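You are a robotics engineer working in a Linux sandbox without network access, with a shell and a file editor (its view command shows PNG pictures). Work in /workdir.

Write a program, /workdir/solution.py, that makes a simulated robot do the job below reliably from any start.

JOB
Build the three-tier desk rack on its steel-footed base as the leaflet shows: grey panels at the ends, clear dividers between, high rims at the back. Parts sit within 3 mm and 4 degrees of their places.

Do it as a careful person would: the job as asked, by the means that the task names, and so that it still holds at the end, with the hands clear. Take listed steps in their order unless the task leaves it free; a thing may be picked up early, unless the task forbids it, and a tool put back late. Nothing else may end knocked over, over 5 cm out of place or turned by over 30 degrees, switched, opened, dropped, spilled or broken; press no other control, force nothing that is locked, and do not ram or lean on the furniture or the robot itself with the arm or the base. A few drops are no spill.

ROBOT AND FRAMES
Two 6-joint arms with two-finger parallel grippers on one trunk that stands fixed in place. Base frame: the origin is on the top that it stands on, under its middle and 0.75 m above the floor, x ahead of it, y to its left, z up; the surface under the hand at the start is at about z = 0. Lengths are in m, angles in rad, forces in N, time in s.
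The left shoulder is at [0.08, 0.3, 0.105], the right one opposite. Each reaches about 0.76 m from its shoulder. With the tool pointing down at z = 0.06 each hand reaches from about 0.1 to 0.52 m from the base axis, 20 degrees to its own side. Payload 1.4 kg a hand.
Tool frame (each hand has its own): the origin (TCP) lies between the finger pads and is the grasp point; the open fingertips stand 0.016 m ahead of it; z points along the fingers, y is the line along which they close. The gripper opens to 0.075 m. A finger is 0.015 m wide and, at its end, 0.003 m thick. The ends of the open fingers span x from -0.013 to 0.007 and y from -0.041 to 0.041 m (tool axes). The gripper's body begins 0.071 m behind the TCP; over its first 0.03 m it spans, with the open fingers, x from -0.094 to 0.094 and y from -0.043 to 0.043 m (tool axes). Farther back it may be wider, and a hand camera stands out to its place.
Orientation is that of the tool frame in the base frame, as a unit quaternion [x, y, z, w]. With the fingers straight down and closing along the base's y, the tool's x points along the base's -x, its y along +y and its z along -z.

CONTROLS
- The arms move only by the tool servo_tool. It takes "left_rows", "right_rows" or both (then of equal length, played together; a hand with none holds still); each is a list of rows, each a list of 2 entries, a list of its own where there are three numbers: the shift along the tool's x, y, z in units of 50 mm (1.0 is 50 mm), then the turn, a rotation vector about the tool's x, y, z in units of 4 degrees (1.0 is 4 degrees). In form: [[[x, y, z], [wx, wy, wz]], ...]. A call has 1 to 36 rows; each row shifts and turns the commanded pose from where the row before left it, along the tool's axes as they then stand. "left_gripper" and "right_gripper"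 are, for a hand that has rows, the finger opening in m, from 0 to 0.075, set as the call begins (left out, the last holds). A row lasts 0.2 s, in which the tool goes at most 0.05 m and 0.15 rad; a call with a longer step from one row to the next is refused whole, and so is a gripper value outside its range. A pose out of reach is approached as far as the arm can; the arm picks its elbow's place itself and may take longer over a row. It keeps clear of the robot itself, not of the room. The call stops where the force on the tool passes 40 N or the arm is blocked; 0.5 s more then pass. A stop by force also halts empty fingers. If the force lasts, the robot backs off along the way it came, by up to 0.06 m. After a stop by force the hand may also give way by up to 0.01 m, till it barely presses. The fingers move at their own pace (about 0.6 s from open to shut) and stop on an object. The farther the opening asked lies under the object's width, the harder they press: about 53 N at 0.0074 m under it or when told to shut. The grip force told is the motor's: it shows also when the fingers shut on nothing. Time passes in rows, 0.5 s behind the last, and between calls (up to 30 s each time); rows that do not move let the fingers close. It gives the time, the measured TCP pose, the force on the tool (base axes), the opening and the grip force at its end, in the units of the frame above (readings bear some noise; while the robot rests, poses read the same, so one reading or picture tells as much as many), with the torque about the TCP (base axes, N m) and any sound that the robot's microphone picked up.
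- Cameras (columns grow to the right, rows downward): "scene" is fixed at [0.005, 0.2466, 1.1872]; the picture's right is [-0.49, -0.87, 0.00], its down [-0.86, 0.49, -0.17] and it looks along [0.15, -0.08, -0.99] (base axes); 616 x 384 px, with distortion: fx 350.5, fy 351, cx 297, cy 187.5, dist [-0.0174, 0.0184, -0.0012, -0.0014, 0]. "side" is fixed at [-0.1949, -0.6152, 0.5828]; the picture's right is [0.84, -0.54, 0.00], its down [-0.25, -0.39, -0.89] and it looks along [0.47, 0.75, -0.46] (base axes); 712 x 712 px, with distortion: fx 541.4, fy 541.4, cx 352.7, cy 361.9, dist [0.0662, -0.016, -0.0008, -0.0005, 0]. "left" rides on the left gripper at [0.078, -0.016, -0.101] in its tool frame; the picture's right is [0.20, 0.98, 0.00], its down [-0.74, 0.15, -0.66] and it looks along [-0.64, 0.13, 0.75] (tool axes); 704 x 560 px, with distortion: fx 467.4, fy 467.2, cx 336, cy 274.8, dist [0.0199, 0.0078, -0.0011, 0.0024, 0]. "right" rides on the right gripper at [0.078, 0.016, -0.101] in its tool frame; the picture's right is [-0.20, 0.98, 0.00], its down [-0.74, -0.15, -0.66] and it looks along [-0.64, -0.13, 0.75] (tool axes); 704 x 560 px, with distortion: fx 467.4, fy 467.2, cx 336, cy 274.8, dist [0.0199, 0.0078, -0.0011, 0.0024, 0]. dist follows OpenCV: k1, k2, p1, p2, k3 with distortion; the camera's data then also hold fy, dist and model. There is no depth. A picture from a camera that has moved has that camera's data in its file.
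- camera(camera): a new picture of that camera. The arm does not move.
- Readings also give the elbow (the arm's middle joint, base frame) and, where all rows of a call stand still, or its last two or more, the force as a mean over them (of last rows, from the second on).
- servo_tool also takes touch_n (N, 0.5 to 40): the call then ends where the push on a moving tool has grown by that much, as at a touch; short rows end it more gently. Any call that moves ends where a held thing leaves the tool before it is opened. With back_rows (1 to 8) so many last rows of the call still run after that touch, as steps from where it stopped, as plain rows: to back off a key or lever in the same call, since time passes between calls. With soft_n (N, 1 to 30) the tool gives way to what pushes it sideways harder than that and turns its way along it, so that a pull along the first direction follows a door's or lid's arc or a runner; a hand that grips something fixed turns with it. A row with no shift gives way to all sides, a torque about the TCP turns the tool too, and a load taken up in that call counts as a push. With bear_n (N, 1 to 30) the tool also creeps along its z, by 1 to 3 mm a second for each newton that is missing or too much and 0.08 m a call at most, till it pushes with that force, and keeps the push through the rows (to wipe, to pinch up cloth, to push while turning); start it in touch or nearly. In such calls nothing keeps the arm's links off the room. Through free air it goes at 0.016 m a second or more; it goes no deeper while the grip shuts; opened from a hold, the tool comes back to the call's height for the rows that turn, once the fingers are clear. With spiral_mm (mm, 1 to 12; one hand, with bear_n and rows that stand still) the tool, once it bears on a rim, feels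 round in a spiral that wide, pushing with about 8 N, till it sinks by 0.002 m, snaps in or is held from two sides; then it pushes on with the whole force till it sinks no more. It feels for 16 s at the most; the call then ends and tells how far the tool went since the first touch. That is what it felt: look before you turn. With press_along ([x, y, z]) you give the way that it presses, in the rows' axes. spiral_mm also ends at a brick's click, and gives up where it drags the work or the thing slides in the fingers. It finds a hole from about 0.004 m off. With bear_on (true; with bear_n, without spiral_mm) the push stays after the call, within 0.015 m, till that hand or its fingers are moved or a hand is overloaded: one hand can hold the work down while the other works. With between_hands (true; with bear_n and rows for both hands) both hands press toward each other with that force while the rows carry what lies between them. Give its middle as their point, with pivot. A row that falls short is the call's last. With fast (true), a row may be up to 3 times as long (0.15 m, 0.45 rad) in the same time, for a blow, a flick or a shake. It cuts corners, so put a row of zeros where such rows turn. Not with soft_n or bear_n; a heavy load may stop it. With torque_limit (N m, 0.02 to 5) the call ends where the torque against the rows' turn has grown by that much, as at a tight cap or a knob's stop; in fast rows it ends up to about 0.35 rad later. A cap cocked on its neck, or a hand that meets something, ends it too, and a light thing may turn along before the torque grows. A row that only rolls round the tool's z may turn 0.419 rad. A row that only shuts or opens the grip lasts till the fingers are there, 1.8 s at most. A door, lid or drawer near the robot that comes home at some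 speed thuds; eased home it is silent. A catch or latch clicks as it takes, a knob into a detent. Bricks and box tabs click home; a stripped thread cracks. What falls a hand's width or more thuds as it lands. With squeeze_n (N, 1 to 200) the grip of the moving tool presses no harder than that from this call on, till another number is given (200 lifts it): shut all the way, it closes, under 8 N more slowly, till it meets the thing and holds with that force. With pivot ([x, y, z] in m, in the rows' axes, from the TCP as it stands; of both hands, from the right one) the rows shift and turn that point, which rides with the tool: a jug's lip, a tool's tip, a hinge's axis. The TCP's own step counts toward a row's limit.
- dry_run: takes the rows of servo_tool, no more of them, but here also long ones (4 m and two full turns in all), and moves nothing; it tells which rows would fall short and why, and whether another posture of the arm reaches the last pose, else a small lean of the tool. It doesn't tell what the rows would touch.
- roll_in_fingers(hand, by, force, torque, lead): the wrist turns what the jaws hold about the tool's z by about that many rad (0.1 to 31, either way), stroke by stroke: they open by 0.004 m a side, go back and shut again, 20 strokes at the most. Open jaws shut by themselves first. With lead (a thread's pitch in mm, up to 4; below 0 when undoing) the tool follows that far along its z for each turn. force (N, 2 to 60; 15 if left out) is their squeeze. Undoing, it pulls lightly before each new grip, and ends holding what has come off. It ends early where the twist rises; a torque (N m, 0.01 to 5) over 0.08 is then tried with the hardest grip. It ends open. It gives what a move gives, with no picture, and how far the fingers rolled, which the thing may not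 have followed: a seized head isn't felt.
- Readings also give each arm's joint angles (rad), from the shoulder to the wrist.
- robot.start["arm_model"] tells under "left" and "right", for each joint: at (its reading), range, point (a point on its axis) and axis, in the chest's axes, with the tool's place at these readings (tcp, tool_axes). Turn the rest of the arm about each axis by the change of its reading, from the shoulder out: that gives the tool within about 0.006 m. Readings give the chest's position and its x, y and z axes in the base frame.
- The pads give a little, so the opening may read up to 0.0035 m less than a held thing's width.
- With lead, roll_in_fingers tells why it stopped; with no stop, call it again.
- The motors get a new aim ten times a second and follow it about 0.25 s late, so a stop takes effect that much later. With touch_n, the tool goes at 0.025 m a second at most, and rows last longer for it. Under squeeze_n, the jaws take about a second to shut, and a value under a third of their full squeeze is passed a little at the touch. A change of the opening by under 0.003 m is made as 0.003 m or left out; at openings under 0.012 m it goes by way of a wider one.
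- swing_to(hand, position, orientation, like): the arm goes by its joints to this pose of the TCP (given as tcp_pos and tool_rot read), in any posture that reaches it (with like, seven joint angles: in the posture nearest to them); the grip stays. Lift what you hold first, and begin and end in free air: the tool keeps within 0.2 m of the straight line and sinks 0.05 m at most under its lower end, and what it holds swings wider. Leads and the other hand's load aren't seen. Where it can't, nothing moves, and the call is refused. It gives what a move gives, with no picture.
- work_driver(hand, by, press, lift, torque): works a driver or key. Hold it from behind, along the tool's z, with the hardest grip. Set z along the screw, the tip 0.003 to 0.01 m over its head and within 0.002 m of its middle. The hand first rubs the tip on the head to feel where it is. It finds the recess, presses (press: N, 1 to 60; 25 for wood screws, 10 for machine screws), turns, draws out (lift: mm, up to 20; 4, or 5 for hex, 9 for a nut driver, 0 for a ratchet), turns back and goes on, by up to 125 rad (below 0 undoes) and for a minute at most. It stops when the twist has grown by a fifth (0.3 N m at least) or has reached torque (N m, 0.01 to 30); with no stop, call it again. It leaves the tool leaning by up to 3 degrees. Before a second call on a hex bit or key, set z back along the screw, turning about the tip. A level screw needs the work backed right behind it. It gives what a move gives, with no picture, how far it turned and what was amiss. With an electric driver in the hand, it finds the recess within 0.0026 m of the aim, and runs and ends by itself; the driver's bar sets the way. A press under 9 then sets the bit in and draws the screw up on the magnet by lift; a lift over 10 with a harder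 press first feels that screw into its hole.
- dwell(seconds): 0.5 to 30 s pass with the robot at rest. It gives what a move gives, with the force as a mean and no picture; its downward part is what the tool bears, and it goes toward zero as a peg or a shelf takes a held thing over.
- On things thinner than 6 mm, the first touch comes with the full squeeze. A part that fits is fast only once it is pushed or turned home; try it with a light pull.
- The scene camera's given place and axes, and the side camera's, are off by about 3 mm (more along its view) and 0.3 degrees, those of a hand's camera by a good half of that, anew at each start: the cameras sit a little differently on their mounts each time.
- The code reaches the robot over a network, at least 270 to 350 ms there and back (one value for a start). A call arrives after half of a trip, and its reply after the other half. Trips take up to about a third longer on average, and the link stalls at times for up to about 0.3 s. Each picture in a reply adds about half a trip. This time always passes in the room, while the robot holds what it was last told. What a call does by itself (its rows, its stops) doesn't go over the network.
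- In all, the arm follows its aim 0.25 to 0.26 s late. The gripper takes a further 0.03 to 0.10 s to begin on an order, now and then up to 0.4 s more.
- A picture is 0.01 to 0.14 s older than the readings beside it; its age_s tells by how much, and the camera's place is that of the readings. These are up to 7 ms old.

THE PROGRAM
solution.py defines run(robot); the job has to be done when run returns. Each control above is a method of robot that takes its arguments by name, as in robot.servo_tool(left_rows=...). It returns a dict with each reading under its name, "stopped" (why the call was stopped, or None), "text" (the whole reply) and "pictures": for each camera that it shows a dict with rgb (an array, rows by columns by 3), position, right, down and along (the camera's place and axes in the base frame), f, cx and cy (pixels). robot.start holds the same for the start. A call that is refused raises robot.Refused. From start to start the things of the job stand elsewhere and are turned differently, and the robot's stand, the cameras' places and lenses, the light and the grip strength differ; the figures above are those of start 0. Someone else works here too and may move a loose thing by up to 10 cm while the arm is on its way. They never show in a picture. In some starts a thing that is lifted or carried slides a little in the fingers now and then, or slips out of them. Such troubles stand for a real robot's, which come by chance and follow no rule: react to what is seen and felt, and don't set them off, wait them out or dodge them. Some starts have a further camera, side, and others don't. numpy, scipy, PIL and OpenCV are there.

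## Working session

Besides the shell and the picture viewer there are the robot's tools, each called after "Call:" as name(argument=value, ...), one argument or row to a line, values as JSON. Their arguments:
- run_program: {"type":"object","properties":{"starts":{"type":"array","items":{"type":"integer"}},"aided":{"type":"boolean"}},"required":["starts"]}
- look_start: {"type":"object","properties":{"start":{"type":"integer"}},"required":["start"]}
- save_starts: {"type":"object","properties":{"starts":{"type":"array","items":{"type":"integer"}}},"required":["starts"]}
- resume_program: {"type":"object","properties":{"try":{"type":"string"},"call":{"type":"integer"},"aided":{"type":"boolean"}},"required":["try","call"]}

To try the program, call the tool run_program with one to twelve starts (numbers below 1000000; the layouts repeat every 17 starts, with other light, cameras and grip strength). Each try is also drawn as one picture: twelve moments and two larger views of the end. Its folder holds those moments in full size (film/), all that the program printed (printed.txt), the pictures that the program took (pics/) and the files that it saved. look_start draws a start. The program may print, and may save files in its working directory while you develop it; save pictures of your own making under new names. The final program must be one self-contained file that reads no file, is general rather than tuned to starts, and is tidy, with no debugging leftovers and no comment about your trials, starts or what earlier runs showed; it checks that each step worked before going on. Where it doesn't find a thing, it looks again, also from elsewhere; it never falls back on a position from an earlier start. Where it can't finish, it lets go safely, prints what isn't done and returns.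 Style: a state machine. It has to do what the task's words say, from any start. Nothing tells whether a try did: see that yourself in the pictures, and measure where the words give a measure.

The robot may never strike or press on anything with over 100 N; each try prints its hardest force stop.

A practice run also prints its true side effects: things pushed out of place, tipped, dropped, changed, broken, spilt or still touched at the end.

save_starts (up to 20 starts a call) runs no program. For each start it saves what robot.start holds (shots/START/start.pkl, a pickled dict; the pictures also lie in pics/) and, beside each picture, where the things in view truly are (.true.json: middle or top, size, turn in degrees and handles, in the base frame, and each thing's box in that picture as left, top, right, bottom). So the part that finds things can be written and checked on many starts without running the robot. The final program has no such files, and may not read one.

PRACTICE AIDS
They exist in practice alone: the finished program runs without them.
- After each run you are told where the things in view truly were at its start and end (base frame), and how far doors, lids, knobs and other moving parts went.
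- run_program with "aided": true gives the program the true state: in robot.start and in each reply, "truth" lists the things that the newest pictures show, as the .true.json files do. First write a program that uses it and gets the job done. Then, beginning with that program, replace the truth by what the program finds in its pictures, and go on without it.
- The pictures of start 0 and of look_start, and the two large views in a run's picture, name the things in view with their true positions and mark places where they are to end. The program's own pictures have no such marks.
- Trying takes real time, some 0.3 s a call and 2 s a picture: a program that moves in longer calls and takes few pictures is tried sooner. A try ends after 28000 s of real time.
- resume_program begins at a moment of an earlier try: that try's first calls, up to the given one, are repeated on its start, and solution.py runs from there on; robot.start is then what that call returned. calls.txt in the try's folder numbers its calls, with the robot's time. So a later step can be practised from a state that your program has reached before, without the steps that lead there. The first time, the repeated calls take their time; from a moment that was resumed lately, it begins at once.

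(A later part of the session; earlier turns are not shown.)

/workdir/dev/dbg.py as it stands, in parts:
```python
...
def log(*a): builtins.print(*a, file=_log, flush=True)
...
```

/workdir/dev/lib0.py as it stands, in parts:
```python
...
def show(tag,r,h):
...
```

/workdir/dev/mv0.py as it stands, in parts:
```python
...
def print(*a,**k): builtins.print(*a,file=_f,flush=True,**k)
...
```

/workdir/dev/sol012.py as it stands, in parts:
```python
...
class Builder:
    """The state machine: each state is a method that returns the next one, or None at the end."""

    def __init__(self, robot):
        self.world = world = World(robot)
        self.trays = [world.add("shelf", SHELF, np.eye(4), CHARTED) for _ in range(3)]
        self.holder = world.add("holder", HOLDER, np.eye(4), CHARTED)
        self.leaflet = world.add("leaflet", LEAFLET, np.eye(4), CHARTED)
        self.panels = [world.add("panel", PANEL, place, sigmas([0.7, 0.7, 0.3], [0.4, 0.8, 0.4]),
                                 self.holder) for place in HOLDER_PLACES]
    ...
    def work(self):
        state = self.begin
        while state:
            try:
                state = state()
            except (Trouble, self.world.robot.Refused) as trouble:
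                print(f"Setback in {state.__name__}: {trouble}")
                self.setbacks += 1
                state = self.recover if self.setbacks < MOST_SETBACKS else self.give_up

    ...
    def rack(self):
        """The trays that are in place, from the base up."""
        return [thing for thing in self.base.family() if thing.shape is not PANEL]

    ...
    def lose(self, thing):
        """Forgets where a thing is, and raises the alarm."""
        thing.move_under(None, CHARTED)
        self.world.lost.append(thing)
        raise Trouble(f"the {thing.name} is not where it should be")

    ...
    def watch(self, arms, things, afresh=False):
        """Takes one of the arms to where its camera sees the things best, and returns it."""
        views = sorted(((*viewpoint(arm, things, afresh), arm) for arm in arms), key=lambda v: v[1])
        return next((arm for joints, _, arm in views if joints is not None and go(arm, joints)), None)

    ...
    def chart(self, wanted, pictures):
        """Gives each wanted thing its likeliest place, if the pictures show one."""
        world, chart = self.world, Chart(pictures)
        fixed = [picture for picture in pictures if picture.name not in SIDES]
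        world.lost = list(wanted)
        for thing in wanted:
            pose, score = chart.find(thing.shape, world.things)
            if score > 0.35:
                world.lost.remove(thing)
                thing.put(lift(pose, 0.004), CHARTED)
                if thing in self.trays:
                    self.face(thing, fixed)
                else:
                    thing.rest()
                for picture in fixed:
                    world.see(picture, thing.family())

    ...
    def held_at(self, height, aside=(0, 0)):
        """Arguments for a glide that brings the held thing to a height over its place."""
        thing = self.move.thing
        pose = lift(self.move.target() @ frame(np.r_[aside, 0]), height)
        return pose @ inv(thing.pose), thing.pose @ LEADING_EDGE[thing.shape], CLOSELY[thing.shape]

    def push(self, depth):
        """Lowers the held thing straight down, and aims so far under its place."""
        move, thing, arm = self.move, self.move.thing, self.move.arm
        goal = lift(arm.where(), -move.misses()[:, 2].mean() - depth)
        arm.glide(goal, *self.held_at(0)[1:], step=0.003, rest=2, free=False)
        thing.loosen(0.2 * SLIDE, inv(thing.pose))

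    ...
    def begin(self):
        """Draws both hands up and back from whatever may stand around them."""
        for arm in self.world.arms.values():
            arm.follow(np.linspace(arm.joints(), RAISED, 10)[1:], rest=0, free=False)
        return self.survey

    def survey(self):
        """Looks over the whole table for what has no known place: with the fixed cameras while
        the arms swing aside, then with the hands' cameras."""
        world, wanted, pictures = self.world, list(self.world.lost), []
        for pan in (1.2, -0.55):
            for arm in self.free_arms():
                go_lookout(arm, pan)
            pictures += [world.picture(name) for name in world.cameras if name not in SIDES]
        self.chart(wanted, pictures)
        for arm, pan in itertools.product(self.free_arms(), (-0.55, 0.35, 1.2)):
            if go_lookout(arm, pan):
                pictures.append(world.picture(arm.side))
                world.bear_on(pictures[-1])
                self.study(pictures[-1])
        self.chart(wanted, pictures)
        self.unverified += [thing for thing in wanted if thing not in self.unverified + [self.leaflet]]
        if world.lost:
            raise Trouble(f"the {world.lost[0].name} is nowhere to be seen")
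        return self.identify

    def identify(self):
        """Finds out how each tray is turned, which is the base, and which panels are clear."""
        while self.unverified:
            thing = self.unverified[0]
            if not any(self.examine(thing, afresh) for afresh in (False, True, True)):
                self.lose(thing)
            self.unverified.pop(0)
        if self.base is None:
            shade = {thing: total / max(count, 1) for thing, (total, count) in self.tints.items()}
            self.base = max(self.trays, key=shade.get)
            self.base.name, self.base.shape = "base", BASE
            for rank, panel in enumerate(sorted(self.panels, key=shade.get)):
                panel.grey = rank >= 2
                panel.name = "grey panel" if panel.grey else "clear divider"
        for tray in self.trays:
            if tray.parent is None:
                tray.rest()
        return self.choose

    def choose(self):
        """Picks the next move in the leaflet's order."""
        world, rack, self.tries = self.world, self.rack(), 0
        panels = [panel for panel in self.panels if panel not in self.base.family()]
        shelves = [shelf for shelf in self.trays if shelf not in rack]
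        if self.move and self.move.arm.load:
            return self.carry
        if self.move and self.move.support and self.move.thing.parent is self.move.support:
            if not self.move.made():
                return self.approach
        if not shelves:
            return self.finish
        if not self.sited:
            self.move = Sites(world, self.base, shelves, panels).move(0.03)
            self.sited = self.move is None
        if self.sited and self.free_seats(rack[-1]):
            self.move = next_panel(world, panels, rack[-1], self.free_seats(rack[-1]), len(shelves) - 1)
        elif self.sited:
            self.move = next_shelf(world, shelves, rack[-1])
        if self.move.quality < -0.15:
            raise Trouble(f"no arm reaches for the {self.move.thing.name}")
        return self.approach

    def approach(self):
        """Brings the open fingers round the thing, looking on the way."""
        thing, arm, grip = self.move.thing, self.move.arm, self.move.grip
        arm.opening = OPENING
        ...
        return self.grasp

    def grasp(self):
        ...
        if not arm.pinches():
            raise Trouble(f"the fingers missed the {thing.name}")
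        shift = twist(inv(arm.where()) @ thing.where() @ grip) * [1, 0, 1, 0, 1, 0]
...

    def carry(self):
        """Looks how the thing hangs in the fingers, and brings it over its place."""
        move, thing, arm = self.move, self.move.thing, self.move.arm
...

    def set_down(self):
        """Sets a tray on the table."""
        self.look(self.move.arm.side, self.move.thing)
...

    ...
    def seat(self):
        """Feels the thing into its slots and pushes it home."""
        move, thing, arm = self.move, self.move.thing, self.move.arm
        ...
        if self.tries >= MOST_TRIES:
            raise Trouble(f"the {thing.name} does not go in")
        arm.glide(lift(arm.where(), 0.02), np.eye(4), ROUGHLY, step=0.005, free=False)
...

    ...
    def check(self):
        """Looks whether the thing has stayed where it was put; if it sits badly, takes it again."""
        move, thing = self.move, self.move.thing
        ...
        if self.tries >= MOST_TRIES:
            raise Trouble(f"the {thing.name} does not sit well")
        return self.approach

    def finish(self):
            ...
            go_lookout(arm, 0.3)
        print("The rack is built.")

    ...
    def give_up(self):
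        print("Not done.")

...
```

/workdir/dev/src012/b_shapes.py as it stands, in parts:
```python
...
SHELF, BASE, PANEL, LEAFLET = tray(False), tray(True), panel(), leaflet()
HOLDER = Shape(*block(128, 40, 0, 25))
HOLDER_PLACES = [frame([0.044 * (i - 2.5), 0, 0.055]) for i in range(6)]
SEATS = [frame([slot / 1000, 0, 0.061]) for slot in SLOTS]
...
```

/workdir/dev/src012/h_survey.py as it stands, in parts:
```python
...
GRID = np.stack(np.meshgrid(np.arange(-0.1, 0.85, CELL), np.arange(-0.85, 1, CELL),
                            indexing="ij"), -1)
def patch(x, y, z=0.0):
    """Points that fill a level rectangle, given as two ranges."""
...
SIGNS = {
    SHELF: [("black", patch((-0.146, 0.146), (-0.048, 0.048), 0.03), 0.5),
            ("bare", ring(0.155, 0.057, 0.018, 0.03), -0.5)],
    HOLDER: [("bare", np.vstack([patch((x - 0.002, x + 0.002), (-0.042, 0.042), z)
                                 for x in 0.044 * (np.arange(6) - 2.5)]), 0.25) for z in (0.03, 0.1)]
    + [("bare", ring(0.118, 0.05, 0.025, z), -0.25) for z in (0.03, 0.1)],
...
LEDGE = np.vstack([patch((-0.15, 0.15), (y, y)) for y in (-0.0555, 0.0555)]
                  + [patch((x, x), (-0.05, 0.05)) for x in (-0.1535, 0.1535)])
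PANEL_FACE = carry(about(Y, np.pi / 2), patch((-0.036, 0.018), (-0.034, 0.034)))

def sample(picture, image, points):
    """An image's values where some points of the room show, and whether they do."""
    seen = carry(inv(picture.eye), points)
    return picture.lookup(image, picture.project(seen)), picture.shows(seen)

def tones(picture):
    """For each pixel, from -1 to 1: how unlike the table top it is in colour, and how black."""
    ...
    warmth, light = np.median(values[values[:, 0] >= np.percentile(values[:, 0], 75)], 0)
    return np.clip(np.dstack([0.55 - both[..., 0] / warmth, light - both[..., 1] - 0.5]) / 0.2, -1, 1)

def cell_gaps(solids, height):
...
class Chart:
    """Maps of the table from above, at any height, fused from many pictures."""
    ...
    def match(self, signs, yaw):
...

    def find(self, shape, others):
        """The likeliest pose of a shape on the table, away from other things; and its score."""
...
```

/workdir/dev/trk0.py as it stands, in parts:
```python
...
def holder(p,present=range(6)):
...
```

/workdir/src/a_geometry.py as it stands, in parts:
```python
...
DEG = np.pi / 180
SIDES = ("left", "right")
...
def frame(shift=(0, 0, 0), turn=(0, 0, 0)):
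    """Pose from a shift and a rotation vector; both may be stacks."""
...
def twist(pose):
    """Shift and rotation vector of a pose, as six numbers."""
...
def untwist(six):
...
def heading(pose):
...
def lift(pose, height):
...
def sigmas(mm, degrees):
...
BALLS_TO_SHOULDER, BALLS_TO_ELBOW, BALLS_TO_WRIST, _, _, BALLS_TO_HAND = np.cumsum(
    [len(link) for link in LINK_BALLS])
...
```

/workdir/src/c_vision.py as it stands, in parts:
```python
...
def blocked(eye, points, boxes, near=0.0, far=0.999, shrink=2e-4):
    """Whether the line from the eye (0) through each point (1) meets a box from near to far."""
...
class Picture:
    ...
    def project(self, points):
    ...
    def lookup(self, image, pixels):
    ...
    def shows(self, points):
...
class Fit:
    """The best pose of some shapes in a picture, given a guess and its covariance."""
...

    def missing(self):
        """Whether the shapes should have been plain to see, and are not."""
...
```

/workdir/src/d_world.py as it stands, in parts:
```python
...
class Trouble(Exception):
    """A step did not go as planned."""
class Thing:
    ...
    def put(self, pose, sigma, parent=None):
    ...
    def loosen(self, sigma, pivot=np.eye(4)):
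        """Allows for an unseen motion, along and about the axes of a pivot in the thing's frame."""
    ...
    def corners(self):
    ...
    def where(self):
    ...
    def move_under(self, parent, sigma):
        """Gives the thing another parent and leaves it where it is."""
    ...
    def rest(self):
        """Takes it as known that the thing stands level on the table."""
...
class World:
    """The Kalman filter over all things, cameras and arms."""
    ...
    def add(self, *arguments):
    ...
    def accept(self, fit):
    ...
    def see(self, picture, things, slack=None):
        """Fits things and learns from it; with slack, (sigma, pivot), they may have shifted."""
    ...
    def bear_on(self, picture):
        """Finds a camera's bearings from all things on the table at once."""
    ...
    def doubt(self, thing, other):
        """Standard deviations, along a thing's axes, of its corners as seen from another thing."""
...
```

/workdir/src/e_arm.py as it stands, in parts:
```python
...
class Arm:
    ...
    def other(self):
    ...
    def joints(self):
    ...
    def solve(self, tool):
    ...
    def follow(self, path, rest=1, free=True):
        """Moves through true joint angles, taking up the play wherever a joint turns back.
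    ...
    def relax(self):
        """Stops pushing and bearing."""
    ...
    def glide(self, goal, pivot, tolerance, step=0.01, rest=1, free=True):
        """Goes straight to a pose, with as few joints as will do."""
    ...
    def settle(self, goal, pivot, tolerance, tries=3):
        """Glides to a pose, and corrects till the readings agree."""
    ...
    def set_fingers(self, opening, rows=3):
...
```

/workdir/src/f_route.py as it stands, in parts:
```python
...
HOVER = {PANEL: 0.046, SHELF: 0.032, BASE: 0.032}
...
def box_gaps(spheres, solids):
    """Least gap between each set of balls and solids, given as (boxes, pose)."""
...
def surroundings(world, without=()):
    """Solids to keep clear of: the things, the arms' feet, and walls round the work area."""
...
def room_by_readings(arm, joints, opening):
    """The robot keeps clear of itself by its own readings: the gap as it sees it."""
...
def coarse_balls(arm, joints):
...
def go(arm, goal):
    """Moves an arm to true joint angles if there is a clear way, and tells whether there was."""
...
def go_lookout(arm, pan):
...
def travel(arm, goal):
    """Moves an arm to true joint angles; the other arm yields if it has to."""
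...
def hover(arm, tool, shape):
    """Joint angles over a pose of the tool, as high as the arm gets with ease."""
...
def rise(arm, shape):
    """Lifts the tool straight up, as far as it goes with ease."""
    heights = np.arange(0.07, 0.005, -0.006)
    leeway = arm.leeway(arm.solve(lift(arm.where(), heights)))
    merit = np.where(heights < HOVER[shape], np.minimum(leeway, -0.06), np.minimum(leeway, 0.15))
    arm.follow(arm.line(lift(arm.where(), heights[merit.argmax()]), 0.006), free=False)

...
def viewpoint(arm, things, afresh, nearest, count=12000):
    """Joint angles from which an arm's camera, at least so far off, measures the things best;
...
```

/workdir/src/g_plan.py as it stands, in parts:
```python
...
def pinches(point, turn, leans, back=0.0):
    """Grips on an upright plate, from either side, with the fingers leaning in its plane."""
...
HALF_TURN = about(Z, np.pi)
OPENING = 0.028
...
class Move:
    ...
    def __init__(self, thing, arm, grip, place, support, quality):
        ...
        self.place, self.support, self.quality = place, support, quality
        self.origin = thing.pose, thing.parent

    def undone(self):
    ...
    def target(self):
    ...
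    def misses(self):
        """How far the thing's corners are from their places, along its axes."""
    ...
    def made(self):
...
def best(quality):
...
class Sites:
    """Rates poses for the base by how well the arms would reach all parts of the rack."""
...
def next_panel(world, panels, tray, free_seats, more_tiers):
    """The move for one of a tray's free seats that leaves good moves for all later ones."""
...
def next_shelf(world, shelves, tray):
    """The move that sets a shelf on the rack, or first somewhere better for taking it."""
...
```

```bash
cd /workdir; python - <<'E'
def sub(path, old, new, n=1):
    s=open(path).read(); assert s.count(old)>=1, (path, old); open(path,'w').write(s.replace(old,new) if n==0 else s.replace(old,new,n))
h='src/h_survey.py'
s=open(h).read(); i=s.index('    def find(self, shape, others):')
s=s[:i]+'''    def candidates(self, shape, others):
        """Likely poses of a shape on the table, away from other things; the best one first."""
        shape = SHELF if shape is BASE else shape
        if shape not in self.scores:
            yaws = np.arange(-180, 180 if shape is LEAFLET else 0, 3) * DEG
            scores = np.array([self.match(SIGNS[shape], yaw) for yaw in yaws])
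            self.scores[shape] = scores.max(0), yaws[scores.argmax(0)]
        scores, yaws = self.scores[shape]
        solids = [(other.shape.boxes, other.where()) for other in others]
        scores = scores * (cell_gaps(solids, 0.015) > 0.035)
        peaks = scores >= np.maximum(cv2.dilate(scores, np.ones((5, 5))), max(0.25, scores.max() - 0.2))
        return [frame(np.r_[GRID[peaks][i], 0], yaws[peaks][i] * Z) for i in np.argsort(-scores[peaks])]


def values_on(picture, image, thing, points):
    """An image's values at those of some points of a thing that nothing hides."""
    points = carry(thing.where(), points)
    values, shown = sample(picture, image, points)
    for screen in thing.world.things:
        if screen is not thing or thing.shape is not PANEL:
            back = inv(screen.where())
            shown &= ~blocked((back @ picture.eye)[:3, 3], carry(back, points), screen.shape.boxes,
                              shrink=-0.0015)
    return list(values[shown])


def lightness(picture, panels):
    """For each panel: how much lighter than the others its rim and its face look, if they show."""
    image, shades = picture.log.mean(2), {panel: [] for panel in panels}
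    for points in (PANEL_RIM, PANEL_FACE):
        values = {panel: values_on(picture, image, panel, points) for panel in panels}
        light = {panel: np.median(seen) for panel, seen in values.items() if len(seen) > 3}
        if len(light) >= len(panels) - 1:
            for panel, value in light.items():
                shades[panel].append(value - np.median(list(light.values())))
    return shades
'''
s=s.replace('PANEL_FACE = carry','PANEL_RIM = patch((-0.001, 0.001), (-0.04, 0.04), 0.049)\nPANEL_FACE = carry')
s=s.replace("return picture.lookup(image, picture.project(seen)), picture.shows(seen)","return picture.lookup(image, picture.project(seen)), picture.shows(seen)")
s=s.replace('''    return np.clip(np.dstack([0.55 - both[..., 0] / warmth, light - both[..., 1] - 0.5]) / 0.2, -1, 1)''','''    both = np.dstack([0.55 - both[..., 0] / warmth, light - both[..., 1] - 0.5])
    return np.float16(np.clip(both / 0.2, -1, 1))''')
s=s.replace('''    return picture.lookup(image, picture.project(seen)), picture.shows(seen)''','''    return np.float32(picture.lookup(image, picture.project(seen))), picture.shows(seen)''')
open(h,'w').write(s)

sub('src/c_vision.py','''    def missing(self):''','''    def evidence(self):
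        return self.found() * self.support * (self.score - 0.4)

    def missing(self):''')
sub('src/f_route.py','''    leeway = arm.leeway(arm.solve(lift(arm.where(), heights)))
    merit = np.where(heights < HOVER[shape], np.minimum(leeway, -0.06), np.minimum(leeway, 0.15))
''','''    joints = arm.solve(lift(arm.where(), heights))
    leeway = np.minimum(arm.leeway(joints), 20 * room_by_readings(arm, joints, arm.opening))
    merit = np.where(heights < HOVER[shape], np.minimum(leeway, -0.06), np.minimum(leeway, 0.15))
''')
E
cat > src/i_machine.py <<'E'


# ---------------------------------------------------------------- looking for things

NUDGE = sigmas([10, 10, 0], [0, 0, 3])
SLIDE = sigmas([3, 0.1, 3], [0.7, 4, 0.3])
ASKEW = sigmas([1.5, 1.5, 4], [2, 2, 1])
CHARTED = sigmas([12, 12, 5], [0.3, 0.3, 4])
SHOVED = sigmas([18, 18, 1], [0.3, 0.3, 6])
SHOVES = [frame([0.05 * (i + j / 2), 0.043 * j, 0])
          for i, j in itertools.product(range(-2, 3), repeat=2) if abs(i + j) < 3]
NEAR, FAR = 0.22, 0.38


class Eyes:
    """Takes pictures, and keeps what is believed of the things in step with them."""

    def __init__(self, world):
        self.world, self.fixed = world, [name for name in world.cameras if name not in SIDES]

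    def look(self, name, *wanted, loose=None):
        """Takes a picture and learns from it; returns the fits by thing."""
        return self.study(self.world.picture(name), wanted, loose)

    def study(self, picture, wanted=(), loose=None, ignored=None):
        """Fits all that stands on the table, then the wanted parts singly. Wanted things may
        have been nudged or have slid in the fingers; a loose one may sit askew."""
        world, fits = self.world, {}
        for thing in world.things:
            if thing.parent is None and thing is not ignored:
                slack = (NUDGE, np.eye(4)) if set(thing.family()) & set(wanted) else None
                fits[thing] = world.see(picture, thing.family(), slack)
        for thing in wanted:
            if thing and isinstance(thing.parent, Arm):
                fits[thing] = world.see(picture, [thing], (SLIDE, inv(thing.pose)))
            elif thing and thing.parent:
                fits[thing] = world.see(picture, [thing], (ASKEW, np.eye(4)) if thing is loose else None)
        picture.eye = world.cameras[picture.name].where()
        return fits

    def watch(self, arms, things, afresh=False, nearest=NEAR):
        """Takes one of the arms to where its camera sees the things best, and returns it."""
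        views = [(*viewpoint(arm, things, afresh, nearest), arm) for arm in arms if not arm.load]
        return next((arm for joints, _, arm in sorted(views, key=lambda view: view[1])
                     if joints is not None and go(arm, joints)), None)

    def confirm(self, thing):
        """Looks for a part from up to three good places; tells whether it was seen."""
        for afresh in (False, True, True):
            arm = self.watch(self.world.arms.values(), [thing], afresh)
            if arm and self.look(arm.side, thing, loose=thing)[thing].found():
                return True
        return False

    def locate(self, thing, guesses, sigma, pictures):
        """Gives a thing the one of some guessed poses that fits the pictures best."""
        trials = []
        for guess in guesses:
            thing.put(guess, sigma)
            trials.append((guess, [self.world.fit(picture, thing.family()) for picture in pictures]))
        guess, fits = max(trials, key=lambda trial: sum(fit.evidence() for fit in trial[1]))
        thing.put(guess, sigma)
        return max(fits, key=Fit.evidence)

    def seek(self, thing):
        """Looks from afar for a thing that may have been moved; tells whether it was found."""
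        world, last = self.world, thing.pose
        for afresh in (False, True):
            arm = self.watch(world.arms.values(), thing.family(), afresh, FAR)
            pictures = [world.picture(name) for name in self.fixed + ([arm.side] if arm else [])]
            for picture in pictures:
                self.study(picture, ignored=thing)
            fit = self.locate(thing, [shove @ last for shove in SHOVES], SHOVED, pictures)
            if fit.found() and fit.score > 0.55:
                world.accept(fit)
                for picture in pictures:
                    world.see(picture, thing.family())
                return True
            thing.put(last, CHARTED)
        return False

    def face(self, thing, pictures):
        """Turns a thing half round if it fits the pictures better so; tells how clear that is."""
        scores = []
        for _ in range(2):
            thing.put(thing.pose @ HALF_TURN, CHARTED)
            scores.append(sum(self.world.fit(picture, thing.family()).score for picture in pictures))
        if scores[0] > scores[1]:
            thing.put(thing.pose @ HALF_TURN, CHARTED)
        return abs(scores[0] - scores[1])

    def chart(self, wanted, pictures):
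        """Gives each wanted thing its likeliest place, if the pictures show one."""
        world, chart = self.world, Chart(pictures)
        fixed = [picture for picture in pictures if picture.name in self.fixed]
        unplaced, world.lost = world.lost, list(wanted)
        for thing in wanted:
            guesses = chart.candidates(thing.shape, world.things)[:6 if thing.shape is HOLDER else 1]
            guesses += [thing.pose] * (thing.shape is HOLDER and thing not in unplaced)
            if not guesses:
                continue
            world.lost.remove(thing)
            thing.put(lift(guesses[0], 0.004), CHARTED)
            if thing.shape in (SHELF, BASE):
                self.face(thing, fixed)
            else:
                if guesses[1:]:
                    self.locate(thing, guesses, CHARTED, fixed[-len(self.fixed):])
                thing.rest()
            for picture in fixed:
                world.see(picture, thing.family())

    def examine(self, thing, afresh):
        """A close picture that shows a thing, or None; and whether it shows how it is turned."""
        world, family = self.world, thing.family()
        arm = self.watch(world.arms.values(), family[1:] or family, afresh)
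        if arm is None:
            return None, False
        picture = world.picture(arm.side)
        self.study(picture, ignored=thing)
        plain = self.face(thing, [picture]) > 0.05
        found = world.see(picture, family, (NUDGE, np.eye(4))).found()
        picture.eye = world.cameras[arm.side].where()
        return picture if found else None, plain


# ---------------------------------------------------------------- the job

ROUGHLY = sigmas(1.5, 1)
ENTRY = {PANEL: 0.0157, SHELF: 0.008}
LEADING_EDGE = {PANEL: frame(-0.049 * Z), SHELF: np.eye(4), BASE: np.eye(4)}
CLOSELY = {PANEL: sigmas([0.8, 1.2, 2], [1, 1.2, 0.8]), SHELF: sigmas([0.8, 1, 2], [1, 0.6, 0.4]),
           BASE: sigmas(2, 1)}
WIGGLE = np.array([(2.5, 0), (-2.5, 0), (-2.5, -2), (4.5, -2), (4.5, 1), (-4.5, 1), (0, 0)]) / 1000
RAISED = np.array([0, -0.25, 1.65, 1.35, 0, 0])
MOST_TRIES, MOST_ATTEMPTS = 4, 16


class Builder:
    """The state machine: each state is a method that returns the next one, or None at the end."""

    def __init__(self, robot):
        self.world = world = World(robot)
        self.eyes = Eyes(world)
        self.trays = [world.add("shelf", SHELF, np.eye(4), CHARTED) for _ in range(3)]
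        self.leaflet = world.add("leaflet", LEAFLET, np.eye(4), CHARTED)
        self.holder = world.add("holder", HOLDER, np.eye(4), CHARTED)
        self.panels = [world.add("panel", PANEL, place, sigmas([0.7, 0.7, 0.3], [0.4, 0.8, 0.4]),
                                 self.holder) for place in HOLDER_PLACES]
        for rank, panel in enumerate(self.panels):
            panel.grey = rank >= 2
        world.lost = self.trays + [self.leaflet, self.holder]
        self.shades, self.unverified = {}, []
        self.base, self.sited, self.move, self.observers = None, False, None, []
        self.tries = 0          # to seat the present part
        self.attempts = 0       # plans and setbacks since the rack last grew
        self.rechecked = False  # whether the things of the present move were sought and found

    def work(self):
        state = self.begin
        while state:
            try:
                state = state()
            except (Trouble, self.world.robot.Refused) as trouble:
                print(f"Setback in {state.__name__}: {trouble}")
                self.attempts += 1
                state = self.recover if self.attempts < MOST_ATTEMPTS else self.give_up

    # ------------------------------------------------------------ how things stand

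    def rack(self):
        """The trays that are in place, from the base up."""
        return [thing for thing in self.base.family() if thing.shape is not PANEL]

    def free_seats(self, tray):
        taken = [panel.pose[0, 3] for panel in self.panels if panel.parent is tray]
        return [i for i, seat in enumerate(SEATS) if all(abs(x - seat[0, 3]) > 0.03 for x in taken)]

    def lose(self, thing):
        """Forgets where a thing is, and raises the alarm."""
        thing.move_under(None, CHARTED)
        self.world.lost.append(thing)
        raise Trouble(f"the {thing.name} is not where it should be")

    def expect(self, name, *wanted):
        """Tells whether a new picture shows the wanted things; it is a setback if what they
        stand on is plainly not there."""
        fits = self.eyes.look(name, *wanted)
        for root in (thing.root() for thing in wanted):
            if root.parent is None and fits[root].missing() and not self.rechecked:
                raise Trouble(f"the {root.name} is not where it was")
        return all(fits[thing].found() for thing in wanted)

    def sort_panels(self):
        """Takes the lightest panels in the holder for the clear ones; tells if that is plain."""
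        shade = {panel: np.mean(self.shades[panel] or 0) for panel in self.holder.family()[1:]}
        panels, clear = sorted(shade, key=shade.get, reverse=True), sum(not p.grey for p in shade)
        for rank, panel in enumerate(panels):
            panel.grey = rank >= clear
            panel.name = "grey panel" if panel.grey else "clear divider"
        return clear in (0, len(panels)) or (all(self.shades[panel] for panel in panels)
                                             and shade[panels[clear - 1]] > shade[panels[clear]] + 0.1)

    def verify(self, thing):
        """Looks closely at a thing, from up to three places, till it is plain what it is."""
        seen = False
        self.shades.update({member: [] for member in thing.family()})
        for afresh in (False, True, True):
            picture, plain = self.eyes.examine(thing, afresh)
            if picture and thing is self.holder:
                for panel, values in lightness(picture, thing.family()[1:]).items():
                    self.shades[panel] += values
                plain = self.sort_panels()
            elif picture:
                self.shades[thing] += values_on(picture, tones(picture)[..., 0], thing, LEDGE)
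            seen = seen or picture is not None
            if picture and plain:
                break
        return seen

    # ------------------------------------------------------------ handling

    def held_at(self, height, aside=(0, 0)):
        """Arguments for a glide that brings the held thing to a height over its place."""
        thing = self.move.thing
        pose = lift(self.move.target() @ frame(np.r_[aside, 0]), height)
        return pose @ inv(thing.pose), thing.pose @ LEADING_EDGE[thing.shape], CLOSELY[thing.shape]

    def push(self, depth):
        """Lowers the held thing straight down, and aims so far under its place."""
        move, thing, arm = self.move, self.move.thing, self.move.arm
        goal = lift(arm.where(), -move.misses()[:, 2].mean() - depth)
        arm.glide(goal, *self.held_at(0)[1:], step=0.003, rest=2, free=False)
        thing.loosen(0.2 * SLIDE, inv(thing.pose))

    def observe(self):
        for name in self.observers:
            self.eyes.look(name, self.move.support, self.move.thing)

    def fall(self):
        """Takes it that the thing has fallen straight down: on a place of its move, or the table."""
        move, thing = self.move, self.move.thing
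        move.arm.load, at = None, thing.where()
        for place, support in (move.origin, (move.place, move.support)):
            if support and norm((support.where() @ place - at)[:2, 3]) < 0.04:
                return thing.put(place, (1 if thing.shape is PANEL else 3) * ASKEW, support)
        thing.put(frame(np.r_[at[:2, 3], -thing.corners()[0, 2]], heading(at) * Z), CHARTED)
        if thing.shape is PANEL:
            self.world.lost.append(thing)

    def draw_back(self, arm):
        """Lifts a hand out from among the things, with its fingers open unless it holds one."""
        if not arm.load and arm.opening < OPENING:
            arm.set_fingers(OPENING)
        hand = coarse_balls(arm, arm.joints())[BALLS_TO_HAND:]
        if box_gaps(hand, surroundings(self.world, [arm.load])) < 0:
            rise(arm, PANEL)

    # ------------------------------------------------------------ states

    def begin(self):
        """Draws both hands up and back from whatever may stand around them."""
        for arm in self.world.arms.values():
            arm.follow(np.linspace(arm.joints(), RAISED, 10)[1:], rest=0, free=False)
        return self.survey

    def survey(self):
        """Looks over the whole table for what has no known place: with the fixed cameras while
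        the arms swing aside, then with the hands' cameras."""
        world, wanted, pictures = self.world, list(self.world.lost), []
        arms = [arm for arm in world.arms.values() if not arm.load]
        self.unverified += [thing for thing in wanted if thing not in self.unverified + [self.leaflet]]
        for pan in (1.2, -0.55):
            for arm in arms:
                go_lookout(arm, pan)
            pictures += [world.picture(name) for name in self.eyes.fixed]
        self.eyes.chart(wanted, pictures)
        for arm, pan in itertools.product(arms, (-0.55, 0.35, 1.2)):
            if go_lookout(arm, pan):
                pictures.append(world.picture(arm.side))
                world.bear_on(pictures[-1])
                self.eyes.study(pictures[-1])
        self.eyes.chart(wanted, pictures)
        if world.lost:
            raise Trouble(f"the {world.lost[0].name} is nowhere to be seen")
        return self.identify

    def identify(self):
        """Finds out how each tray is turned, which is the base, and which panels are clear."""
        while self.unverified:
            if not self.verify(self.unverified[0]):
                self.lose(self.unverified[0])
            self.unverified.pop(0)
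        if self.base is None:
            self.base = max(self.trays, key=lambda tray: np.mean(self.shades[tray] or -1))
            self.base.name, self.base.shape = "base", BASE
        for tray in self.trays:
            if tray.parent is None:
                tray.rest()
        return self.choose

    def choose(self):
        """Picks the next move in the leaflet's order, unless the present one is not over."""
        world, rack, move = self.world, self.rack(), self.move
        panels = [panel for panel in self.panels if panel not in self.base.family()]
        shelves = [shelf for shelf in self.trays if shelf not in rack]
        self.tries, self.attempts = 0, self.attempts + 1
        if self.attempts >= MOST_ATTEMPTS:
            return self.give_up
        if move and move.arm.load:
            return self.carry
        if move and move.support and move.thing.parent is move.support and not move.made():
            return self.approach
        if not shelves:
            return self.finish
        if not self.sited:
            self.move = Sites(world, self.base, shelves, panels).move(0.03)
            self.sited = self.move is None
        if self.sited and self.free_seats(rack[-1]):
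            self.move = next_panel(world, panels, rack[-1], self.free_seats(rack[-1]), len(shelves) - 1)
        elif self.sited:
            self.move = next_shelf(world, shelves, rack[-1])
        if self.move.quality < -0.3:
            raise Trouble(f"no arm reaches for the {self.move.thing.name}")
        return self.approach

    def approach(self):
        """Brings the open fingers round the thing, looking on the way."""
        thing, arm, grip = self.move.thing, self.move.arm, self.move.grip
        arm.opening = OPENING
        if self.world.doubt(thing, arm).max() > 0.008 and self.eyes.watch([arm], [thing]):
            self.eyes.look(arm.side, thing)
        travel(arm, hover(arm, thing.where() @ grip, thing.shape))
        self.expect(arm.side, thing)
        arm.glide(lift(thing.where() @ grip, HOVER[thing.shape] - 0.005), np.eye(4), ROUGHLY)
        self.expect(arm.side, thing)
        arm.settle(thing.where() @ grip, np.eye(4), ROUGHLY)
        return self.grasp

    def grasp(self):
        thing, arm, grip = self.move.thing, self.move.arm, self.move.grip
        arm.set_fingers(0, 5)
        if not arm.pinches():
            raise Trouble(f"the fingers missed the {thing.name}")
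        shift = twist(inv(arm.where()) @ thing.where() @ grip) * [1, 0, 1, 0, 1, 0]
        thing.put(untwist(shift) @ inv(grip), sigmas(0.2, 0.1), arm)
        thing.loosen(sigmas([1.5, 0.3, 1.5], [1, 1, 0.5]), grip)
        arm.load = thing
        rise(arm, thing.shape)
        return self.carry

    def carry(self):
        """Looks how the thing hangs in the fingers, and brings it over its place."""
        move, thing, arm = self.move, self.move.thing, self.move.arm
        self.eyes.look(arm.side, thing)
        travel(arm, hover(arm, self.held_at(0)[0], thing.shape))
        thing.loosen(0.15 * SLIDE, inv(thing.pose))
        return self.align if move.support else self.set_down

    def set_down(self):
        """Sets a tray on the table."""
        self.eyes.look(self.move.arm.side, self.move.thing)
        self.move.arm.settle(*self.held_at(0.012), tries=2)
        self.push(0.005)
        return self.release

    def align(self):
        """Lines the thing up just over its slots, with further cameras if need be."""
        move, thing, arm = self.move, self.move.thing, self.move.arm

        def unsure():
            return self.world.doubt(thing, move.support)[:2].max() > 0.002

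        self.observers, seen = [arm.side], self.expect(arm.side, move.support, thing)
        if thing.shape is SHELF or self.tries or not seen or unsure():
            if self.eyes.watch([arm.other], [move.support, thing], self.tries > 1):
                self.observers.append(arm.other.side)
                self.expect(arm.other.side, move.support, thing)
            self.observers += self.eyes.fixed * unsure()
        for _ in range(5):
            near = abs(move.misses()[::2, :2]).max() < 0.005
            arm.settle(*self.held_at(ENTRY[thing.shape] + 0.006 if near else HOVER[thing.shape]))
            self.observe()
            if near and (abs(move.misses()[::2, :2]) < [0.0013, 0.002]).all():
                break
        return self.seat

    def seat(self):
        """Feels the thing into its slots and pushes it home."""
        move, thing, arm = self.move, self.move.thing, self.move.arm
        entry = ENTRY[thing.shape]
        arm.glide(*self.held_at(entry - 0.006), step=0.003, rest=2, free=False)
        if move.misses()[:, 2].mean() > entry - 0.003:
            tools = np.array([self.held_at(entry - 0.007, aside)[0] for aside in WIGGLE])
            arm.follow(arm.solve(tools).repeat(3, 0), free=False)
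        for depth in (0.005, 0.009):
            if move.misses()[:, 2].mean() > entry - 0.002:
                break
            self.push(depth)
            self.observe()
            if move.misses()[:, 2].max() < 0.0035:
                break
        if move.misses()[:, 2].max() < entry - 0.003:
            return self.release
        self.tries += 1
        if self.tries >= MOST_TRIES:
            raise Trouble(f"the {thing.name} does not go in")
        arm.glide(lift(arm.where(), 0.02), np.eye(4), ROUGHLY, step=0.005, free=False)
        return self.align

    def release(self):
        """Lets go; a part in its slots centres itself."""
        move, thing, arm = self.move, self.move.thing, self.move.arm
        if move.support:
            thing.put(move.place, sigmas([0.7, 0.7, 1.2], 0.6), move.support)
        else:
            thing.move_under(None, sigmas(1.5, 1))
            thing.rest()
        arm.load, self.sited, self.rechecked = None, True, False
        arm.relax()
        arm.set_fingers(OPENING)
        rise(arm, thing.shape)
        return self.check

    def check(self):
        """Looks whether the thing has stayed where it was put; if it sits badly, takes it again."""
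        move, thing = self.move, self.move.thing
        seen = self.eyes.look(move.arm.side, thing, loose=thing)[thing].found()
        if not seen or move.support and not move.made():
            if move.support:
                thing.put(move.place, 0.5 * ASKEW, move.support)
            if not self.eyes.confirm(thing):
                self.lose(thing)
        if move.support and not move.made():
            self.tries += 1
            if self.tries >= MOST_TRIES:
                raise Trouble(f"the {thing.name} does not sit well")
            return self.approach
        if move.support in self.rack():
            thing.put(move.place, sigmas(0.5, 0.3), move.support)
            self.attempts = 0
        self.move = None
        return self.choose

    def finish(self):
        """Takes both hands well clear of the rack."""
        for arm in self.world.arms.values():
            any(go_lookout(arm, pan) for pan in (0.3, 0.9, -0.2))
        print("The rack is built.")

    def recover(self):
        """Gets clear after a setback and finds out what has changed. A part that has given
        trouble again while it was held is taken back."""
        world, move = self.world, self.move
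        if move and move.arm.load and not move.arm.pinches():
            self.fall()
        for arm in world.arms.values():
            self.draw_back(arm)
        if move and not world.lost:
            thing, held = move.thing, move.arm.load
            for root in dict.fromkeys(part.root() for part in (move.support, thing) if part):
                if root.parent is None and not self.eyes.seek(root):
                    self.lose(root)
            if thing.parent in self.rack() and not self.eyes.confirm(thing):
                self.lose(thing)
            if held and move.troubled:
                self.move = move.undone()
            move.troubled, self.rechecked = bool(held), True
        if any(thing.shape is PANEL for thing in world.lost):
            return self.give_up
        return self.survey if world.lost else self.identify

    def give_up(self):
        """Sets down what is still held, draws the hands back, and tells what is not done."""
        for step in (self.carry_back, self.lay_down, self.finish_clear):
            pass
        print("Not done.")


def run(robot):
    Builder(robot).work()
E
sed -i 's/        self.origin = thing.pose, thing.parent/        self.origin, self.troubled = (thing.pose, thing.parent), False/' src/g_plan.py; sed -n '/^class Move/,/^def ease/p' src/g_plan.py | head -14
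```

```text
class Move:
    """One arm takes a thing by a grip and sets it at a place on a support (None: the table)."""

    def __init__(self, thing, arm, grip, place, support, quality):
        self.thing, self.arm, self.grip = thing, arm, grip
        self.place, self.support, self.quality = place, support, quality
        self.origin, self.troubled = (thing.pose, thing.parent), False

    def undone(self):
        return Move(self.thing, self.arm, self.grip, *self.origin, self.quality)

    def target(self):
        return self.support.where() @ self.place if self.support else self.place
```

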